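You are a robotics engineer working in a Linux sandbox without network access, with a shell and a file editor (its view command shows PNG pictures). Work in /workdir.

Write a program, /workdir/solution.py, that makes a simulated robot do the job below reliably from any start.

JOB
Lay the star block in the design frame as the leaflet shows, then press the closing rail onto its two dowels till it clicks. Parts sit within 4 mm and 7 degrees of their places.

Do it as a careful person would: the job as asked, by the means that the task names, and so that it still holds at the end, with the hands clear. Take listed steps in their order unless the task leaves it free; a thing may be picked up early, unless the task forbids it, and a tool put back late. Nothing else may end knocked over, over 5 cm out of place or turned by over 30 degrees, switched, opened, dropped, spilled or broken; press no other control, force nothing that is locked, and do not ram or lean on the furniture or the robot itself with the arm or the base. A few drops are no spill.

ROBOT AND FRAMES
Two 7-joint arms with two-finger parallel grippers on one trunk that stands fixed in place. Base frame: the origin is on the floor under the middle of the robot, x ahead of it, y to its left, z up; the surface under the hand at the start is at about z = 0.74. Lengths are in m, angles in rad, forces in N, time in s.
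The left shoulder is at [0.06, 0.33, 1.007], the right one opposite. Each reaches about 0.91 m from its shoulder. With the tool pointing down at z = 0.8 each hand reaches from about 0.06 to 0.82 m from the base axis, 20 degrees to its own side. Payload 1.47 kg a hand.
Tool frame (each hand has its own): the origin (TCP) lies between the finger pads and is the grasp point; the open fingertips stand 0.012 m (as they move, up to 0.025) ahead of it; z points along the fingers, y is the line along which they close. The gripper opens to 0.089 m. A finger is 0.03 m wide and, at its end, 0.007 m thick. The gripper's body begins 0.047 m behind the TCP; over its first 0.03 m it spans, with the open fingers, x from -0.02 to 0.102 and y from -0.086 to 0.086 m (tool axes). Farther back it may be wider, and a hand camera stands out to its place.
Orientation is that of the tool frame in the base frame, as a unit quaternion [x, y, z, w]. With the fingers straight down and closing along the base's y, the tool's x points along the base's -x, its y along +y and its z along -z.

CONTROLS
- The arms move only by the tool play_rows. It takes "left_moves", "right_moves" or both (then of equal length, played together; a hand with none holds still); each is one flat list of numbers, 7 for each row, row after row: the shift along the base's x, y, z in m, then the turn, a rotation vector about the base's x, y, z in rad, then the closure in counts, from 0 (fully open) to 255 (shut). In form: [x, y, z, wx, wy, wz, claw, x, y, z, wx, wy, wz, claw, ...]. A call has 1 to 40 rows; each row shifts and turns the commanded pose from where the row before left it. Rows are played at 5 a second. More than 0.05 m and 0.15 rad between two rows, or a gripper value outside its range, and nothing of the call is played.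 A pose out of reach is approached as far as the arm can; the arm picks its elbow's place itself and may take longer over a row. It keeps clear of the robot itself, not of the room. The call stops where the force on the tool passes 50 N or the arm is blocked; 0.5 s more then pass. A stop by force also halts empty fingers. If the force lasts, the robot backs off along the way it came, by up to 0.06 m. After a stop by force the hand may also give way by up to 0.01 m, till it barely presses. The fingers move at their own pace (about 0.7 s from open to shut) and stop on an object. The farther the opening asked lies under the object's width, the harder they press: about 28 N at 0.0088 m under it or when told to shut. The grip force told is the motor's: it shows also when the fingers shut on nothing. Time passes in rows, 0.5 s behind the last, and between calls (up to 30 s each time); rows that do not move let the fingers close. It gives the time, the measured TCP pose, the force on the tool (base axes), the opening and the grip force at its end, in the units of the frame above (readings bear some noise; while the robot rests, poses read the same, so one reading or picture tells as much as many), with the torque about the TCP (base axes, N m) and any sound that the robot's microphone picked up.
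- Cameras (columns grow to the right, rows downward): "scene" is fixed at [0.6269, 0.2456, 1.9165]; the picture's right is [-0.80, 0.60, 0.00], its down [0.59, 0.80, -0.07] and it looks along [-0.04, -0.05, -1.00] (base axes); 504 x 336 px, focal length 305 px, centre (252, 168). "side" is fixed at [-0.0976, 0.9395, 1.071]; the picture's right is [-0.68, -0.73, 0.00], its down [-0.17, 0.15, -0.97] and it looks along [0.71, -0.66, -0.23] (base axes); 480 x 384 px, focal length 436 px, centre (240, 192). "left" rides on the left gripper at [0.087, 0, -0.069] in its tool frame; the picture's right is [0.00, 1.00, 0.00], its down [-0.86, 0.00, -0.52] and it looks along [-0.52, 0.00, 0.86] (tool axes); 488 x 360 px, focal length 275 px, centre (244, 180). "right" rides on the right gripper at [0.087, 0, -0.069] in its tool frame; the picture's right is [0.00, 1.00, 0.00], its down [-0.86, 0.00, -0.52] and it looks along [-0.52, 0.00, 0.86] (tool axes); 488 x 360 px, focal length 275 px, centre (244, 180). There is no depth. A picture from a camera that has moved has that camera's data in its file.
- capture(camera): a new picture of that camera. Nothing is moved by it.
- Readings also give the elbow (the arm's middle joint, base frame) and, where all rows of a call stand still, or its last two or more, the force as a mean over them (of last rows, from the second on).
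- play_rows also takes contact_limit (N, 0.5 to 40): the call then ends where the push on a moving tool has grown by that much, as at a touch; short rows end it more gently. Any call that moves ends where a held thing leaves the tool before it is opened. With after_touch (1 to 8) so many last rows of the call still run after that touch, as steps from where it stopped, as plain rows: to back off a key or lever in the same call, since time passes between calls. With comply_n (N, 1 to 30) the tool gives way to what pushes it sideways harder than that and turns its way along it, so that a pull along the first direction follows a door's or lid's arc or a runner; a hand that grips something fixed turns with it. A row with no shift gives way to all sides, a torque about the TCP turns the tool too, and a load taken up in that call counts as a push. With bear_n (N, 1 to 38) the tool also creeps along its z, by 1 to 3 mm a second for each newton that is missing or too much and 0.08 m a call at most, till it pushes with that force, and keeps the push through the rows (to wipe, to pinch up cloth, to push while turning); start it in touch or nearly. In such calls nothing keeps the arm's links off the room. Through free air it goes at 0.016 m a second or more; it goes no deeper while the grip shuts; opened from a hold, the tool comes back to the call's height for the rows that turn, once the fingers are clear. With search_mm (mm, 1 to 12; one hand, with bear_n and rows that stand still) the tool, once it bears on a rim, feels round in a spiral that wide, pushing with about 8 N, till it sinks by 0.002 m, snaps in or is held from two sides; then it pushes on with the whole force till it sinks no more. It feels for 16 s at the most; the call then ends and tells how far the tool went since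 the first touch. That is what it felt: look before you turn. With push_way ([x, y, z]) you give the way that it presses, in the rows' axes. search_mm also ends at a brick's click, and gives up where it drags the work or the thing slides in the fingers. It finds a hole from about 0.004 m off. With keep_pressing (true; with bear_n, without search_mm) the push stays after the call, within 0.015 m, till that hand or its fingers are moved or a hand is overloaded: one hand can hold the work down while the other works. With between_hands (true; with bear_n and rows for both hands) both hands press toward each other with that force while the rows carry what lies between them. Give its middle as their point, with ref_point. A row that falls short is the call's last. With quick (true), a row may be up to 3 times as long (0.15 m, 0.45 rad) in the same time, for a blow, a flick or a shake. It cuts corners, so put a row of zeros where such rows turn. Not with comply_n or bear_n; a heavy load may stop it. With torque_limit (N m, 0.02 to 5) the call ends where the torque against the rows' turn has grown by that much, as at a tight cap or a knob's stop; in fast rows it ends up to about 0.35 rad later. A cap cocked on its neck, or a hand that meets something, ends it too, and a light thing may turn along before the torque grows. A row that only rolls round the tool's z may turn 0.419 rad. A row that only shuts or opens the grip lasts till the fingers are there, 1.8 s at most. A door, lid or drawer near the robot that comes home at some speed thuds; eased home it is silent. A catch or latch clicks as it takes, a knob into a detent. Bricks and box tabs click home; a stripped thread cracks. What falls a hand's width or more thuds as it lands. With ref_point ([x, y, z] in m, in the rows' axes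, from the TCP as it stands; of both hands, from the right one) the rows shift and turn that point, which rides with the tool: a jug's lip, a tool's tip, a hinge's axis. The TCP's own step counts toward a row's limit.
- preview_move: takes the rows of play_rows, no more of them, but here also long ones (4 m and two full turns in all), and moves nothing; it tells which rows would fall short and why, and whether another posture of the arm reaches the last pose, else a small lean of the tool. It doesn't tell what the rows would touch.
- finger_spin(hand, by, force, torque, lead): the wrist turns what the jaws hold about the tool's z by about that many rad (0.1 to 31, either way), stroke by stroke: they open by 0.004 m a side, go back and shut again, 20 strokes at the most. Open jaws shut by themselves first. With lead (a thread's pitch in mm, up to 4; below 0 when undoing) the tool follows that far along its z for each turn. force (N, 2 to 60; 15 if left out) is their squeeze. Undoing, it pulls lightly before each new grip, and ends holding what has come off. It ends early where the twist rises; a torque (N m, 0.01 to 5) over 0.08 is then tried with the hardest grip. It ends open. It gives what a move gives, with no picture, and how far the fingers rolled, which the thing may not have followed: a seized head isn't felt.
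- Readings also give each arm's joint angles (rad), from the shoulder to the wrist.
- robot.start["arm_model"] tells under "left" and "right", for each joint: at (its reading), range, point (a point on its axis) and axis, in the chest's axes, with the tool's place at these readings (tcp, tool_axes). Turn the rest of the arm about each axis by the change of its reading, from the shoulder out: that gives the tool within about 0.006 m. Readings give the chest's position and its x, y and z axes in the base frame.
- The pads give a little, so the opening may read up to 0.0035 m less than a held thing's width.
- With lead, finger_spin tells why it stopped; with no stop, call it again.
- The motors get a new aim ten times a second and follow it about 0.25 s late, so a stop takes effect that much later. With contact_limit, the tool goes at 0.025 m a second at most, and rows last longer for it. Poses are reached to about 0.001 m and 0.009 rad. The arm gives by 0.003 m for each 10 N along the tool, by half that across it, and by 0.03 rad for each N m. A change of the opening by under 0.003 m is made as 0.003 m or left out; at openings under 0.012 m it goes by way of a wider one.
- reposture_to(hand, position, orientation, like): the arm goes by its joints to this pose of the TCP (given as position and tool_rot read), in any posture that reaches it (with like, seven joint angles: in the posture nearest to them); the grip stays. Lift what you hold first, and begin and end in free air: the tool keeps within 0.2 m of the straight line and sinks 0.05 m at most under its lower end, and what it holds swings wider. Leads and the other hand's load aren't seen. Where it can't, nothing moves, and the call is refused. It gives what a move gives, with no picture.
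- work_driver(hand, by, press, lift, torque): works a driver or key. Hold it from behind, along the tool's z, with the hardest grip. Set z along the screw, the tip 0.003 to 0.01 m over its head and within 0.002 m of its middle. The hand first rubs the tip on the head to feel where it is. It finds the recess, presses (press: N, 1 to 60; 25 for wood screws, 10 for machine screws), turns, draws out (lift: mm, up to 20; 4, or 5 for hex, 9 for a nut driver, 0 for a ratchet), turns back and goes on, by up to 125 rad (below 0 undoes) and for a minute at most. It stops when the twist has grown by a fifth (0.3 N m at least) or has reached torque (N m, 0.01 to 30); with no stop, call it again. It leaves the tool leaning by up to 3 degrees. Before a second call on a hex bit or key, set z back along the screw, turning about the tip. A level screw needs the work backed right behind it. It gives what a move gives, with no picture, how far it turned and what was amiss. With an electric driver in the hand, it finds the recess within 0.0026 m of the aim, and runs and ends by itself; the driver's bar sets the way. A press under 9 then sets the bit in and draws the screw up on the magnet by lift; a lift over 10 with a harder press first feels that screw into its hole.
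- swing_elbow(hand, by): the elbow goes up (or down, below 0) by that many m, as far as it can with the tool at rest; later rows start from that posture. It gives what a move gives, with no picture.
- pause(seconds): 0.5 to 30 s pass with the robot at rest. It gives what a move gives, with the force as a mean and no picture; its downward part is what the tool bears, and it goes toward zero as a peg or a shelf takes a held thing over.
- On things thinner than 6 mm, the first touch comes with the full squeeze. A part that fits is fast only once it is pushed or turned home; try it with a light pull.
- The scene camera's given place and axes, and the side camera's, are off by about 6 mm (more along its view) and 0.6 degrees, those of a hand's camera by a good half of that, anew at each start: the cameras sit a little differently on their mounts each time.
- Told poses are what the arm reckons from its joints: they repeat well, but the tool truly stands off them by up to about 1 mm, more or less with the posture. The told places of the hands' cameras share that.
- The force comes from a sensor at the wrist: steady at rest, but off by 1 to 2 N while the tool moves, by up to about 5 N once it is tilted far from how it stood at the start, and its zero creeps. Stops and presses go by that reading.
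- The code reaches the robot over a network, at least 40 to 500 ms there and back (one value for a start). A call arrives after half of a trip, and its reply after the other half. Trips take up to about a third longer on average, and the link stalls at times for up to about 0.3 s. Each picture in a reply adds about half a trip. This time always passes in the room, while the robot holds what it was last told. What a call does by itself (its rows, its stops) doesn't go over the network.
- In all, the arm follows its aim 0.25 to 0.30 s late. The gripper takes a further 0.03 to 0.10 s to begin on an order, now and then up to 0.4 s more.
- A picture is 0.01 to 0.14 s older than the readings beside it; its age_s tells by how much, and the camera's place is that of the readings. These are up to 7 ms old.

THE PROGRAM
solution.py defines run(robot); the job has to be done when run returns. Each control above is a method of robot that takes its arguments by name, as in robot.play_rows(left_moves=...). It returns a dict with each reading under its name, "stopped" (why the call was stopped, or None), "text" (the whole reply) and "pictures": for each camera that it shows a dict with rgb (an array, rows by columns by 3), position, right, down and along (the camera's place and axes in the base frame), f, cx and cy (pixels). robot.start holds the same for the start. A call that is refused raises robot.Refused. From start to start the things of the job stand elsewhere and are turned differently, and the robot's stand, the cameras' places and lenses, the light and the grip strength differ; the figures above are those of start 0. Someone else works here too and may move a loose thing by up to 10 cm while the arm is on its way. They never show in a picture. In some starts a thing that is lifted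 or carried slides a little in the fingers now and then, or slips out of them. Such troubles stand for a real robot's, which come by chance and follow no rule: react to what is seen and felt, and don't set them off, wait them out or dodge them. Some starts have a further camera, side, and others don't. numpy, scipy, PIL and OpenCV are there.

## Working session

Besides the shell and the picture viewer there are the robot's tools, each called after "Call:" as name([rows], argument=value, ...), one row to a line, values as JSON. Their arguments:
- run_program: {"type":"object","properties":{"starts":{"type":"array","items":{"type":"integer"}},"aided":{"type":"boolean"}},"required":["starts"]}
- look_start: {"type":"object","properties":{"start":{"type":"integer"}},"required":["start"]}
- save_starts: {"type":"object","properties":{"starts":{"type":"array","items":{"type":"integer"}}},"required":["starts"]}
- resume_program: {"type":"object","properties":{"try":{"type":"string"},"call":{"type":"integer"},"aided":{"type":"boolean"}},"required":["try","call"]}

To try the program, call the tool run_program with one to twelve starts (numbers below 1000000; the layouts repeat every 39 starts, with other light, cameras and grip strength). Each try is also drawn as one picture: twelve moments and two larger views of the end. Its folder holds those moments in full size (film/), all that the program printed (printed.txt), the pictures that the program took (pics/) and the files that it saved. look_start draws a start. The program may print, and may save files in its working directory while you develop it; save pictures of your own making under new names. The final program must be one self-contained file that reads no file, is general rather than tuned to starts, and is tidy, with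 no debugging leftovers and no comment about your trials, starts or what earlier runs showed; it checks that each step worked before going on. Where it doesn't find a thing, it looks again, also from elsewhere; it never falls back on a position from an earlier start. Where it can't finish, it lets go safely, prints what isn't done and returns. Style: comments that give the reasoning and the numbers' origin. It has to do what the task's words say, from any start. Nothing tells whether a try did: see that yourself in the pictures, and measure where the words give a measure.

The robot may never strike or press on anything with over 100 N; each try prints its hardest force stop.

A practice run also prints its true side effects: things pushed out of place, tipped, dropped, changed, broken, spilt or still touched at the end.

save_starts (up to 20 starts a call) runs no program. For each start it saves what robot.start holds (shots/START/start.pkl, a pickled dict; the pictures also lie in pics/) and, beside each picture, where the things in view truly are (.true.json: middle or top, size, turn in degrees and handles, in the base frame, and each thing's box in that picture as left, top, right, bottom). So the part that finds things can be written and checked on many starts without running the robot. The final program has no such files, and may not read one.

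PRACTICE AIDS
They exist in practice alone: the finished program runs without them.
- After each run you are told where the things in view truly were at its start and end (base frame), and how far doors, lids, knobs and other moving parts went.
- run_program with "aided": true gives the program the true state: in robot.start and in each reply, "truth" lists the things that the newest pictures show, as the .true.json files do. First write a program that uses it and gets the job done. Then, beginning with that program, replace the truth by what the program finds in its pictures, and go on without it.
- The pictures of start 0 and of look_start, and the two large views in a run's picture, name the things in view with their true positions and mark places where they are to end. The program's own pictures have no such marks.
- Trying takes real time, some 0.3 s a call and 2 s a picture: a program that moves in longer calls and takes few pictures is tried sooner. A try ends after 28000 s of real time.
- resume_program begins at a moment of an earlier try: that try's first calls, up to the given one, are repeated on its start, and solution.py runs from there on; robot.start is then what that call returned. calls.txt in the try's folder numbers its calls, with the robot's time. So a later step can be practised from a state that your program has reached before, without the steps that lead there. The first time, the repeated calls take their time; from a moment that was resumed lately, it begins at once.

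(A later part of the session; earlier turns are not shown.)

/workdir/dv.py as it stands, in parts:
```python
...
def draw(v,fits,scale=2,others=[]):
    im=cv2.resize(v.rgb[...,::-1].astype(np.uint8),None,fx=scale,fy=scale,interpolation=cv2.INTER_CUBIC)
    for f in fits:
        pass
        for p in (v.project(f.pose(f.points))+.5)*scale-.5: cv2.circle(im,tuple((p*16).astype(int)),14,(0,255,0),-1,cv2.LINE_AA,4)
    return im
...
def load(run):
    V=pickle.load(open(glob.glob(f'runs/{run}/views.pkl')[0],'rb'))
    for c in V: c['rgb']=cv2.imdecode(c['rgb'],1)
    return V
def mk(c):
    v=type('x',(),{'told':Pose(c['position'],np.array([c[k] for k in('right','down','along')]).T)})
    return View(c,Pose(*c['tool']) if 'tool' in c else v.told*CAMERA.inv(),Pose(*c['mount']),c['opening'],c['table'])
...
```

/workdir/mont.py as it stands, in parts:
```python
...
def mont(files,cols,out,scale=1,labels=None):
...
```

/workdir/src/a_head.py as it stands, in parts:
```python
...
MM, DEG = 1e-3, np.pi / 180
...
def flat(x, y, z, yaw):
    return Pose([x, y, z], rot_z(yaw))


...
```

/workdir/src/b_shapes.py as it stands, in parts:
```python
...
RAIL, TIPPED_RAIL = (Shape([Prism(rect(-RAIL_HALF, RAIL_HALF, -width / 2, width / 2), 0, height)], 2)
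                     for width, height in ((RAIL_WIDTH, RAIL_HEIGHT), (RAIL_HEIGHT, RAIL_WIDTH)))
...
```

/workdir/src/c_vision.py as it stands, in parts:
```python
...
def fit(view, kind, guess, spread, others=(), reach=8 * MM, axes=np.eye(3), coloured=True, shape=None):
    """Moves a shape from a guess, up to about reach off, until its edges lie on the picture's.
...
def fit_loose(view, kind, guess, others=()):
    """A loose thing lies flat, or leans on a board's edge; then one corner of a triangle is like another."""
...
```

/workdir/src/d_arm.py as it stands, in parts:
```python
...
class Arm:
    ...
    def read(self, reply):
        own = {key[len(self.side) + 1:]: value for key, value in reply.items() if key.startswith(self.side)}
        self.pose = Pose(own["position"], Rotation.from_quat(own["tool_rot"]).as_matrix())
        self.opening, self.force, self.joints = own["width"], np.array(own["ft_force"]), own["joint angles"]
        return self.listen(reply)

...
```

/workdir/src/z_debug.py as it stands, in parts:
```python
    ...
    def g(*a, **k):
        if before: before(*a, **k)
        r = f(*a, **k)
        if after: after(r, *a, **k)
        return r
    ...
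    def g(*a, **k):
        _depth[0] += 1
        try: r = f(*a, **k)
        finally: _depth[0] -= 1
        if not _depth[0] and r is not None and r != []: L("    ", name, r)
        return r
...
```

Call:
run_program(starts=[1,2,3,7,9,21], aided=true)

```text
start 1: the program ran to its end; ended at 356 s after 151 calls; force stops 0; side effects: none; picture: runs/024_start1/film.png
truly, at the start (base frame, m): design frame middle [0.572, 0.166, 0.755], turned -91.0 degrees; yellow square patch middle [0.586, 0.463, 0.759], turned -88.0 degrees; blue square patch middle [0.338, 0.187, 0.751], turned 124.0 degrees; red triangle patch middle [0.373, 0.069, 0.752], turned 171.0 degrees; white triangle patch middle [0.503, -0.111, 0.759], turned -93.0 degrees; blue square patch middle [0.539, 0.361, 0.759], turned -171.0 degrees; red triangle patch middle [0.586, -0.114, 0.759], turned 3.0 degrees; white triangle patch middle [0.298, -0.103, 0.752], turned -123.0 degrees; blue square patch middle [0.613, 0.644, 0.751], turned 101.0 degrees; red triangle patch middle [0.644, -0.23, 0.759], turned -14.0 degrees; white triangle patch middle [0.589, -0.028, 0.759], turned 178.0 degrees; blue square patch middle [0.708, 0.352, 0.759], turned 77.0 degrees; red triangle patch middle [0.782, -0.096, 0.752], turned -106.0 degrees; white triangle patch middle [0.669, -0.028, 0.759], turned -87.0 degrees; closing rail middle [0.74, 0.496, 0.754], turned -133.0 degrees; star block triangle parts board middle [0.587, -0.113, 0.744], turned -90.0 degrees
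truly, at the end (base frame, m): design frame middle [0.571, 0.166, 0.755], turned -91.0 degrees; yellow square patch middle [0.586, 0.463, 0.759], turned -88.0 degrees; blue square patch middle [0.338, 0.187, 0.751], turned 124.0 degrees; red triangle patch middle [0.373, 0.069, 0.752], turned 171.0 degrees; white triangle patch middle [0.503, -0.111, 0.759], turned -93.0 degrees; blue square patch middle [0.539, 0.361, 0.759], turned -171.0 degrees; red triangle patch middle [0.586, -0.114, 0.759], turned 3.0 degrees; white triangle patch middle [0.298, -0.103, 0.752], turned -123.0 degrees; blue square patch middle [0.613, 0.644, 0.751], turned 101.0 degrees; red triangle patch middle [0.644, -0.23, 0.759], turned -14.0 degrees; white triangle patch middle [0.589, -0.028, 0.759], turned 178.0 degrees; blue square patch middle [0.708, 0.352, 0.759], turned 77.0 degrees; red triangle patch middle [0.782, -0.096, 0.752], turned -106.0 degrees; white triangle patch middle [0.669, -0.028, 0.759], turned -87.0 degrees; closing rail middle [0.465, 0.167, 0.767], turned -91.0 degrees; star block square parts board middle [0.586, 0.463, 0.744], turned -91.0 degrees
Looking again: injected.
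Looking again: no rail part is to be seen within reach.
Looking again: no rail part is to be seen within reach.
Looking again: the rail part has moved.
Done: the star block is laid and the rail has clicked home.
t 355.8 views 47

start 2: the program ran to its end; ended at 356 s after 142 calls; force stops 0; side effects: none; picture: runs/024_start2/film.png
truly, at the start (base frame, m): design frame middle [0.607, 0.019, 0.755], turned -90.0 degrees; yellow square patch middle [0.563, 0.306, 0.759], turned -89.0 degrees; blue square patch middle [0.429, 0.365, 0.758], turned -126.0 degrees; red triangle patch middle [0.489, -0.173, 0.759], turned -90.0 degrees; white triangle patch middle [0.416, -0.321, 0.757], turned -102.0 degrees; blue square patch middle [0.587, 0.424, 0.759], turned -40.0 degrees; red triangle patch middle [0.569, -0.262, 0.759], turned 1.0 degrees; white triangle patch middle [0.378, -0.421, 0.752], turned 172.0 degrees; blue square patch middle [0.408, 0.462, 0.751], turned 171.0 degrees; red triangle patch middle [0.566, -0.342, 0.759], turned -94.0 degrees; white triangle patch middle [0.574, -0.176, 0.759], turned 176.0 degrees; blue square patch middle [0.61, 0.215, 0.759], turned 116.0 degrees; red triangle patch middle [0.786, -0.288, 0.752], turned 111.0 degrees; white triangle patch middle [0.684, -0.173, 0.759], turned 128.0 degrees; closing rail middle [0.724, 0.306, 0.748], turned -90.0 degrees; doll quilt middle [0.591, -0.532, 0.759], its own corners [[0.567, -0.574, 0.741], [0.502, -0.521, 0.741], [0.723, -0.532, 0.741], [0.675, -0.647, 0.741]], 26% lying open
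truly, at the end (base frame, m): design frame middle [0.607, 0.019, 0.755], turned -90.0 degrees; yellow square patch middle [0.563, 0.306, 0.759], turned -89.0 degrees; blue square patch middle [0.429, 0.365, 0.758], turned -126.0 degrees; red triangle patch middle [0.489, -0.173, 0.759], turned -90.0 degrees; white triangle patch middle [0.416, -0.321, 0.757], turned -102.0 degrees; blue square patch middle [0.587, 0.424, 0.759], turned -40.0 degrees; red triangle patch middle [0.569, -0.262, 0.759], turned 1.0 degrees; white triangle patch middle [0.378, -0.421, 0.752], turned 172.0 degrees; blue square patch middle [0.408, 0.462, 0.751], turned 171.0 degrees; red triangle patch middle [0.566, -0.342, 0.759], turned -94.0 degrees; white triangle patch middle [0.574, -0.176, 0.759], turned 176.0 degrees; blue square patch middle [0.61, 0.215, 0.759], turned 116.0 degrees; red triangle patch middle [0.786, -0.288, 0.752], turned 111.0 degrees; white triangle patch middle [0.684, -0.173, 0.759], turned 128.0 degrees; closing rail middle [0.501, 0.018, 0.767], turned 90.0 degrees; doll quilt middle [0.591, -0.532, 0.759], its own corners [[0.567, -0.574, 0.741], [0.502, -0.521, 0.741], [0.723, -0.532, 0.741], [0.675, -0.647, 0.741]], 26% lying open
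Looking again: injected.
Looking again: no rail part is to be seen within reach.
Looking again: no rail part is to be seen within reach.
Done: the star block is laid and the rail has clicked home.
t 355.9 views 43

start 3: the program ran to its end; ended at 390 s after 154 calls; force stops 0; side effects: none; picture: runs/024_start3/film.png
truly, at the start (base frame, m): design frame middle [0.642, 0.069, 0.755], turned -92.0 degrees; yellow square patch middle [0.647, 0.362, 0.759], turned -96.0 degrees; blue square patch middle [0.512, 0.467, 0.757], turned 6.0 degrees; red triangle patch middle [0.369, 0.015, 0.752], turned 151.0 degrees; white triangle patch middle [0.386, -0.115, 0.752], turned 144.0 degrees; blue square patch middle [0.798, 0.412, 0.758], turned 122.0 degrees; red triangle patch middle [0.635, -0.216, 0.759], turned 3.0 degrees; white triangle patch middle [0.555, -0.299, 0.759], turned 92.0 degrees; blue square patch middle [0.698, 0.454, 0.759], turned 102.0 degrees; red triangle patch middle [0.635, -0.296, 0.759], turned -92.0 degrees; white triangle patch middle [0.637, -0.13, 0.759], turned 178.0 degrees; blue square patch middle [0.353, 0.246, 0.751], turned 174.0 degrees; red triangle patch middle [0.91, -0.239, 0.752], turned -122.0 degrees; white triangle patch middle [0.718, -0.13, 0.759], turned -87.0 degrees; closing rail middle [0.604, 0.479, 0.756], turned -100.0 degrees; star block triangle parts board middle [0.636, -0.215, 0.744], turned -90.0 degrees
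truly, at the end (base frame, m): design frame middle [0.642, 0.069, 0.755], turned -92.0 degrees; yellow square patch middle [0.647, 0.362, 0.759], turned -96.0 degrees; blue square patch middle [0.512, 0.467, 0.757], turned 6.0 degrees; red triangle patch middle [0.369, 0.015, 0.752], turned 151.0 degrees; white triangle patch middle [0.386, -0.115, 0.752], turned 144.0 degrees; blue square patch middle [0.798, 0.412, 0.758], turned 122.0 degrees; red triangle patch middle [0.635, -0.216, 0.759], turned 3.0 degrees; white triangle patch middle [0.555, -0.299, 0.759], turned 92.0 degrees; blue square patch middle [0.698, 0.454, 0.759], turned 102.0 degrees; red triangle patch middle [0.635, -0.296, 0.759], turned -92.0 degrees; white triangle patch middle [0.637, -0.13, 0.759], turned 178.0 degrees; blue square patch middle [0.353, 0.246, 0.751], turned 174.0 degrees; red triangle patch middle [0.91, -0.239, 0.752], turned -122.0 degrees; white triangle patch middle [0.718, -0.13, 0.759], turned -87.0 degrees; closing rail middle [0.536, 0.072, 0.767], turned 88.0 degrees; doll quilt middle [0.641, -0.482, 0.759], its own corners [[0.617, -0.524, 0.741], [0.552, -0.471, 0.741], [0.773, -0.482, 0.741], [0.725, -0.597, 0.741]], 26% lying open
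Looking again: the rail part has moved.
Looking again: injected.
Looking again: no rail part is to be seen within reach.
Looking again: no rail part is to be seen within reach.
Done: the star block is laid and the rail has clicked home.
t 389.9 views 47

start 7: the program ran to its end; ended at 350 s after 144 calls; force stops 0; side effects: none; picture: runs/024_start7/film.png
truly, at the start (base frame, m): design frame middle [0.585, 0.016, 0.755], turned -95.0 degrees; yellow square patch middle [0.556, 0.321, 0.759], turned -77.0 degrees; blue square patch middle [0.475, 0.248, 0.759], turned -106.0 degrees; red triangle patch middle [0.414, -0.246, 0.752], turned -58.0 degrees; white triangle patch middle [0.526, -0.273, 0.759], turned -96.0 degrees; blue square patch middle [0.384, -0.054, 0.751], turned -13.0 degrees; red triangle patch middle [0.608, -0.28, 0.759], turned 0.0 degrees; white triangle patch middle [0.454, -0.423, 0.757], turned -99.0 degrees; blue square patch middle [0.429, 0.414, 0.759], turned -18.0 degrees; red triangle patch middle [0.605, -0.36, 0.759], turned -95.0 degrees; white triangle patch middle [0.615, -0.194, 0.759], turned 175.0 degrees; blue square patch middle [0.569, 0.24, 0.759], turned -82.0 degrees; red triangle patch middle [0.709, -0.377, 0.759], turned -158.0 degrees; white triangle patch middle [0.7, -0.2, 0.759], turned 145.0 degrees; closing rail middle [0.642, 0.375, 0.756], turned 81.0 degrees; doll quilt middle [0.591, -0.532, 0.759], its own corners [[0.567, -0.574, 0.741], [0.502, -0.521, 0.741], [0.723, -0.532, 0.741], [0.675, -0.647, 0.741]], 26% lying open
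truly, at the end (base frame, m): design frame middle [0.585, 0.015, 0.755], turned -94.0 degrees; yellow square patch middle [0.555, 0.321, 0.759], turned -77.0 degrees; blue square patch middle [0.475, 0.248, 0.759], turned -106.0 degrees; red triangle patch middle [0.414, -0.246, 0.752], turned -58.0 degrees; white triangle patch middle [0.526, -0.273, 0.759], turned -96.0 degrees; blue square patch middle [0.384, -0.054, 0.751], turned -13.0 degrees; red triangle patch middle [0.608, -0.28, 0.759], turned 0.0 degrees; white triangle patch middle [0.454, -0.423, 0.757], turned -99.0 degrees; blue square patch middle [0.429, 0.414, 0.759], turned -18.0 degrees; red triangle patch middle [0.605, -0.36, 0.759], turned -95.0 degrees; white triangle patch middle [0.615, -0.194, 0.759], turned 175.0 degrees; blue square patch middle [0.569, 0.24, 0.759], turned -82.0 degrees; red triangle patch middle [0.709, -0.377, 0.759], turned -158.0 degrees; white triangle patch middle [0.7, -0.2, 0.759], turned 145.0 degrees; closing rail middle [0.479, 0.023, 0.767], turned -94.0 degrees; doll quilt middle [0.591, -0.532, 0.759], its own corners [[0.567, -0.574, 0.741], [0.502, -0.521, 0.741], [0.723, -0.532, 0.741], [0.675, -0.647, 0.741]], 26% lying open
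Looking again: injected.
Looking again: no rail part is to be seen within reach.
Looking again: no rail part is to be seen within reach.
Done: the star block is laid and the rail has clicked home.
t 349.5 views 43

start 9: the program ran to its end; ended at 327 s after 133 calls; force stops 0; side effects: none; picture: runs/024_start9/film.png
truly, at the start (base frame, m): design frame middle [0.577, 0.01, 0.755], turned -87.0 degrees; yellow square patch middle [0.548, 0.329, 0.759], turned -91.0 degrees; blue square patch middle [0.427, 0.462, 0.759], turned -165.0 degrees; red triangle patch middle [0.378, -0.174, 0.752], turned -167.0 degrees; white triangle patch middle [0.431, -0.271, 0.756], turned 22.0 degrees; blue square patch middle [0.416, 0.325, 0.759], turned 143.0 degrees; red triangle patch middle [0.594, -0.265, 0.759], turned 3.0 degrees; white triangle patch middle [0.457, -0.377, 0.759], turned 93.0 degrees; blue square patch middle [0.488, 0.22, 0.759], turned 152.0 degrees; red triangle patch middle [0.594, -0.345, 0.759], turned -92.0 degrees; white triangle patch middle [0.597, -0.179, 0.759], turned 178.0 degrees; blue square patch middle [0.695, 0.399, 0.758], turned 78.0 degrees; red triangle patch middle [0.7, -0.364, 0.759], turned -157.0 degrees; white triangle patch middle [0.694, -0.202, 0.759], turned 166.0 degrees; closing rail middle [0.632, 0.418, 0.756], turned 85.0 degrees; doll quilt middle [0.591, -0.532, 0.759], its own corners [[0.567, -0.574, 0.741], [0.502, -0.521, 0.741], [0.723, -0.532, 0.741], [0.675, -0.647, 0.741]], 26% lying open
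truly, at the end (base frame, m): design frame middle [0.576, 0.01, 0.755], turned -87.0 degrees; yellow square patch middle [0.548, 0.329, 0.759], turned -91.0 degrees; blue square patch middle [0.427, 0.462, 0.759], turned -165.0 degrees; red triangle patch middle [0.378, -0.174, 0.752], turned -167.0 degrees; white triangle patch middle [0.431, -0.271, 0.756], turned 22.0 degrees; blue square patch middle [0.416, 0.325, 0.759], turned 143.0 degrees; red triangle patch middle [0.594, -0.265, 0.759], turned 3.0 degrees; white triangle patch middle [0.457, -0.377, 0.759], turned 93.0 degrees; blue square patch middle [0.488, 0.22, 0.759], turned 152.0 degrees; red triangle patch middle [0.594, -0.345, 0.759], turned -92.0 degrees; white triangle patch middle [0.597, -0.179, 0.759], turned 178.0 degrees; blue square patch middle [0.695, 0.399, 0.758], turned 78.0 degrees; red triangle patch middle [0.7, -0.364, 0.759], turned -157.0 degrees; white triangle patch middle [0.694, -0.202, 0.759], turned 166.0 degrees; closing rail middle [0.47, 0.005, 0.767], turned -87.0 degrees; doll quilt middle [0.591, -0.532, 0.759], its own corners [[0.567, -0.574, 0.741], [0.502, -0.521, 0.741], [0.723, -0.532, 0.741], [0.675, -0.647, 0.741]], 26% lying open
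Looking again: injected.
Looking again: no rail part is to be seen within reach.
Done: the star block is laid and the rail has clicked home.
t 326.7 views 39

start 21: the program ran to its end; ended at 361 s after 153 calls; force stops 0; side effects: none; picture: runs/024_start21/film.png
truly, at the start (base frame, m): design frame middle [0.571, 0.077, 0.755], turned -87.0 degrees; yellow square patch middle [0.575, 0.385, 0.759], turned -76.0 degrees; blue square patch middle [0.443, 0.413, 0.759], turned -170.0 degrees; red triangle patch middle [0.409, -0.124, 0.757], turned -122.0 degrees; white triangle patch middle [0.483, -0.228, 0.759], turned -92.0 degrees; blue square patch middle [0.466, 0.315, 0.759], turned 6.0 degrees; red triangle patch middle [0.566, -0.23, 0.759], turned 4.0 degrees; white triangle patch middle [0.471, -0.355, 0.759], turned -66.0 degrees; blue square patch middle [0.581, 0.497, 0.759], turned -128.0 degrees; red triangle patch middle [0.6, -0.357, 0.76], turned 72.0 degrees; white triangle patch middle [0.567, -0.144, 0.759], turned 179.0 degrees; blue square patch middle [0.575, 0.288, 0.759], turned -20.0 degrees; red triangle patch middle [0.725, -0.275, 0.752], turned -62.0 degrees; white triangle patch middle [0.689, -0.163, 0.762], turned 131.0 degrees; closing rail middle [0.697, 0.415, 0.756], turned 91.0 degrees; star block triangle parts board middle [0.567, -0.229, 0.744], turned -89.0 degrees
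truly, at the end (base frame, m): design frame middle [0.571, 0.077, 0.755], turned -87.0 degrees; yellow square patch middle [0.575, 0.385, 0.759], turned -76.0 degrees; blue square patch middle [0.443, 0.413, 0.759], turned -170.0 degrees; red triangle patch middle [0.409, -0.124, 0.757], turned -122.0 degrees; white triangle patch middle [0.483, -0.228, 0.759], turned -92.0 degrees; blue square patch middle [0.466, 0.315, 0.759], turned 6.0 degrees; red triangle patch middle [0.566, -0.23, 0.759], turned 4.0 degrees; white triangle patch middle [0.471, -0.355, 0.759], turned -66.0 degrees; blue square patch middle [0.581, 0.497, 0.759], turned -128.0 degrees; red triangle patch middle [0.6, -0.357, 0.76], turned 72.0 degrees; white triangle patch middle [0.567, -0.144, 0.759], turned 179.0 degrees; blue square patch middle [0.575, 0.288, 0.759], turned -20.0 degrees; red triangle patch middle [0.725, -0.275, 0.752], turned -62.0 degrees; white triangle patch middle [0.689, -0.163, 0.762], turned 131.0 degrees; closing rail middle [0.465, 0.072, 0.767], turned -87.0 degrees; doll quilt middle [0.591, -0.482, 0.759], its own corners [[0.567, -0.524, 0.741], [0.502, -0.471, 0.741], [0.723, -0.482, 0.741], [0.675, -0.597, 0.741]], 26% lying open
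Looking again: injected.
Looking again: the rail part has moved.
Looking again: no rail part is to be seen within reach.
Looking again: no rail part is to be seen within reach.
Done: the star block is laid and the rail has clicked home.
t 360.6 views 47
```

```bash
cd /workdir && for s in 1 2 3 7 9 21; do echo "== $s"; grep "INJECT\|TURNOVER\|PICK\|SETBACK\|grip w\|PRESS\|height\|SOUND\|STOP\|TOUCH" runs/024_start$s/log.txt | awk '{ if($2=="PICK") printf "PICK(%s c%s p%s) ",$4,$6,$8; else if($2=="feel"){s=$0; sub(/.*TOUCH \[/,"",s); sub(/\].*/,"",s); n=split(s,a," "); printf "t%s ",a[3]} else if($2=="grip") printf "w%s ",$4; else if ($2=="SETBACK") printf "SB(%s %s) ",$3,$NF; else printf "%s(%s %.1f) ",$2,$3,$4} END{print ""}'; done; for s in 1 3 21; do grep -B4 "has moved" runs/024_start$s/log.txt | cut -c1-150; done
```

```text
== 1
PICK(left c0.4 p15) w20.0 INJECT(flip 1.6) TURNOVER(left 1.6) w16.5 t7.1 SB(injected injected) SB(no reach) PICK(right c0.2 p0) w15.9 TURNOVER(right 1.6) w20.0 t3.5 SB(no reach) PICK(left c0.6 p0) SB(the moved) PICK(left c0.7 p0) w20.0 t5.1 t0. t5. PRESS(0 0.0) t4.5 SOUND(heard: 0.0) height(-1.1 0.0) 
== 2
PICK(left c0.2 p0) w20.1 INJECT(flip 3.1) TURNOVER(left 3.1) w20.1 t2.5 SB(injected injected) SB(no reach) PICK(right c0.0 p0) w20.1 TURNOVER(right 3.1) w20.1 t3.9 SB(no reach) PICK(right c0.5 p0) w20.1 t5.1 t0. t4.9 PRESS(0 0.0) t5.6 SOUND(heard: 0.0) height(-0.1 0.0) 
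== 3
PICK(left c0.1 p0) SB(the moved) PICK(left c0.5 p0) w20.0 INJECT(flip 1.6) TURNOVER(left 1.6) w16.0 t5. SB(injected injected) SB(no reach) PICK(right c0.0 p0) w16.0 TURNOVER(right 1.6) w20.0 t3.2 SB(no reach) PICK(right c0.6 p0) w20.0 t5.9 t-0.1 t5. PRESS(0 0.0) t5. SOUND(heard: 0.0) height(-0.5 0.0) 
== 7
PICK(left c0.1 p0) w20.0 INJECT(flip 1.6) TURNOVER(left 1.6) w16.0 t4. SB(injected injected) SB(no reach) PICK(right c0.0 p0) w16.0 TURNOVER(right 1.6) w20.5 t3. SB(no reach) PICK(right c0.5 p0) w20.0 t6.2 t-0.1 t5.1 PRESS(0 0.0) t4.8 SOUND(heard: 0.0) height(-0.9 0.0) 
== 9
PICK(left c0.1 p0) w19.9 INJECT(flip 1.6) TURNOVER(left 1.6) w15.5 t5.2 SB(injected injected) PICK(right c0.0 p0) w16.0 TURNOVER(right 1.6) w19.9 SB(no reach) PICK(left c0.5 p0) w19.9 t13.4 STOP(stopped 0.0) t0.1 t4.9 PRESS(0 0.0) t5.7 SOUND(heard: 0.0) height(-0.0 0.0) 
== 21
PICK(left c0.1 p0) w20.0 INJECT(flip 1.6) TURNOVER(left 1.6) w16.1 t5.9 SB(injected injected) PICK(right c0.0 p0) SB(the moved) SB(no reach) PICK(right c0.5 p0) w16.1 TURNOVER(right 1.6) w20.0 t2.4 SB(no reach) PICK(left c0.5 p0) w20.0 t6.1 t0.1 t4.9 PRESS(0 0.0) t4.2 SOUND(heard: 0.0) height(-1.5 0.0) 
 293.2 PICK rail left cost 0.6 pitch 0 twist 76>-62 roll 0 [409.9 348.6 741.8] y89.3 t0.3 to [467.3 167.9 759.7] y-90.8 t0.0
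 295.4   move left [410.7 413.3 805.1] y89.3 t0.3 err [ 0.5  0.1 -0.2] 0.1 w 35.9
 295.4   look 37 left
 295.4      fit_loose rail [409.1 348.8 740.9] y89.6 t0.5 sup 0.63 out 0.44 col 0.81 mark 0.00 share 0.84 n 62
 295.4 SETBACK the rail part has moved
  94.0 PICK rail left cost 0.1 pitch 0 twist 62>-59 roll 0 [604.3 478.  748. ] y80.9 t0.7 to [534.9  71.8 759.1] y-91.7 t0.0
  96.8   move left [610.5 516.7 811.5] y80.9 t0.7 err [ 0.1 -0.1  0.3] 0.3 w 35.6
  96.8   look 14 left
  96.8      fit_loose rail [605.4 479.1 767.4] y80.9 t0.0 sup 0.95 out 0.96 col 1.00 mark 1.00 share 0.78 n 50
  96.8 SETBACK the rail part has moved
 151.1 PICK rail right cost 0.0 pitch 0 twist 40>46 roll 0 [409.  101.8 744. ] y93.4 t1.7 to [466.7  71.8 760.4] y93.2 t0.0
 153.0   move right [406.8 139.8 808.1] y93.4 t1.7 err [-0.7 -0.6  0.3] 0.2 w 36.3
 153.0   look 20 right
 153.0      fit_loose rail [409.  101.8 744. ] y93.4 t1.7 sup 0.00 out 0.00 col 0.00 mark 0.00 share 1.00 n 75
 153.0 SETBACK the rail part has moved
```

```bash
cd /workdir && grep -B3 -A3 "STOP" runs/024_start9/log.txt | cut -c1-220; grep -A16 "TURNOVER right" runs/024_start9/log.txt | tail -7 | cut -c1-130; python3 - <<'E'
exec(open('dv.py').read())
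ims=[]
for run,i,g in(('024_start1',37,flat(.4099,.3486,.7418,89.3*DEG)),('024_start3',14,flat(.6043,.478,.748,80.9*DEG))):
    V=load(run);c=V[i];v=mk(c);print([(t['centre'],t['yaw'],t['tilt']) for t in c['truth'] if 'rail' in t['name']])
    for sh in(RAIL,TIPPED_RAIL):
        for r,col in((8*MM,True),(3*MM,False)):
            f=fit(v,'rail',g,(30,30,4,.1,3,30),(),r,g.R,col,sh);print(f)
    ims.append(draw(v,[fit_loose(v,'rail',g)],1.5))
mont(ims,2,'v/a.png',1,['1','3'])
E
```

```text
 287.1      fit frame [578.2   9.4 758.5] y2.5 t0.1 sup 0.86 out 0.00 col 0.00 mark 0.00 share 0.44 n 133
 289.8   feel TOUCH [ 0.  -0.9 13.4] F [0. 0. 1.] w 19.9
 295.3   bear [-0.4  1.1  2.7] [472.8 -61.6 794.5] stopped in row 2 (left hand): it sank and bears again, or is held from two sides; the commanded pose is now the measured one
 295.3   STOP stopped in row 2 (left hand): it sank and bears again, or is held from two sides; the commanded pose is now th [472.8 -61.6 794.5]
 296.8   feel TOUCH [4.8 0.3 0.1] F [0.8 0.2 1.3] w 19.9
 298.8   feel TOUCH [ 0.2 -0.1  4.9] F [0.4 0.6 2.5] w 19.9
 302.0   move left [473.2 -62.  883.4] y-87.6 t0.4 err [-0.9 -0.4  0.2] 0.0 w 27.3
 201.8   move right [ 330. -560. 1050.] y-40.4 t0.0 err [ 0.3 -0.1 -0.2] 0.4 w 22.9
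 204.2   move left [380.   0. 919.] y0.0 t0.0 err [1.3 0.2 0.4] 0.2 w 19.9
 205.7   move left [381.3   0.2 919.4] y0.1 t0.1 err [0.  0.1 0. ] 0.1 w 19.9
 209.3   move left [405.6 139.9 822. ] y-87.2 t0.0 err [-1.2 -0.3 -0.7] 0.1 w 19.9
 214.3   feel free [1.1 0.1 0.3] F [0.3 0.1 0.3] w 19.9
 217.5   move left [406.8 140.1 856.3] y-87.2 t0.1 err [-0.2  0.2 -0.1] 0.0 w 26.5
 217.5   look 23 left
[([0.411, 0.423, 0.748], -91.0, 0)]
rail [409.1 350.6 741.1] y89.7 t2.3 sup 0.55 out 0.45 col 0.80 mark 0.00 share 0.87 n 63
rail [409.1 349.1 741. ] y89.5 t0.4 sup 0.64 out 0.44 col 0.81 mark 0.00 share 0.84 n 62
rail [410.2 325.3 748.4] y90.0 t5.4 sup 0.38 out 0.36 col 0.73 mark 0.00 share 0.66 n 48
rail [410.6 346.4 742.9] y89.6 t0.2 sup 0.35 out 0.37 col 0.81 mark 0.00 share 0.78 n 56
[([0.604, 0.479, 0.756], -100.0, 0)]
rail [604.3 477.9 749.3] y80.9 t0.0 sup 0.98 out 0.75 col 1.00 mark 1.00 share 0.96 n 63
rail [604.3 477.9 749.3] y80.9 t0.0 sup 0.98 out 0.75 col 1.00 mark 1.00 share 0.96 n 63
rail [605.4 479.1 767.4] y80.9 t0.1 sup 0.96 out 0.96 col 1.00 mark 1.00 share 0.78 n 50
rail [605.5 479.5 766.9] y80.9 t0.6 sup 0.97 out 0.96 col 1.00 mark 1.00 share 0.79 n 52
```

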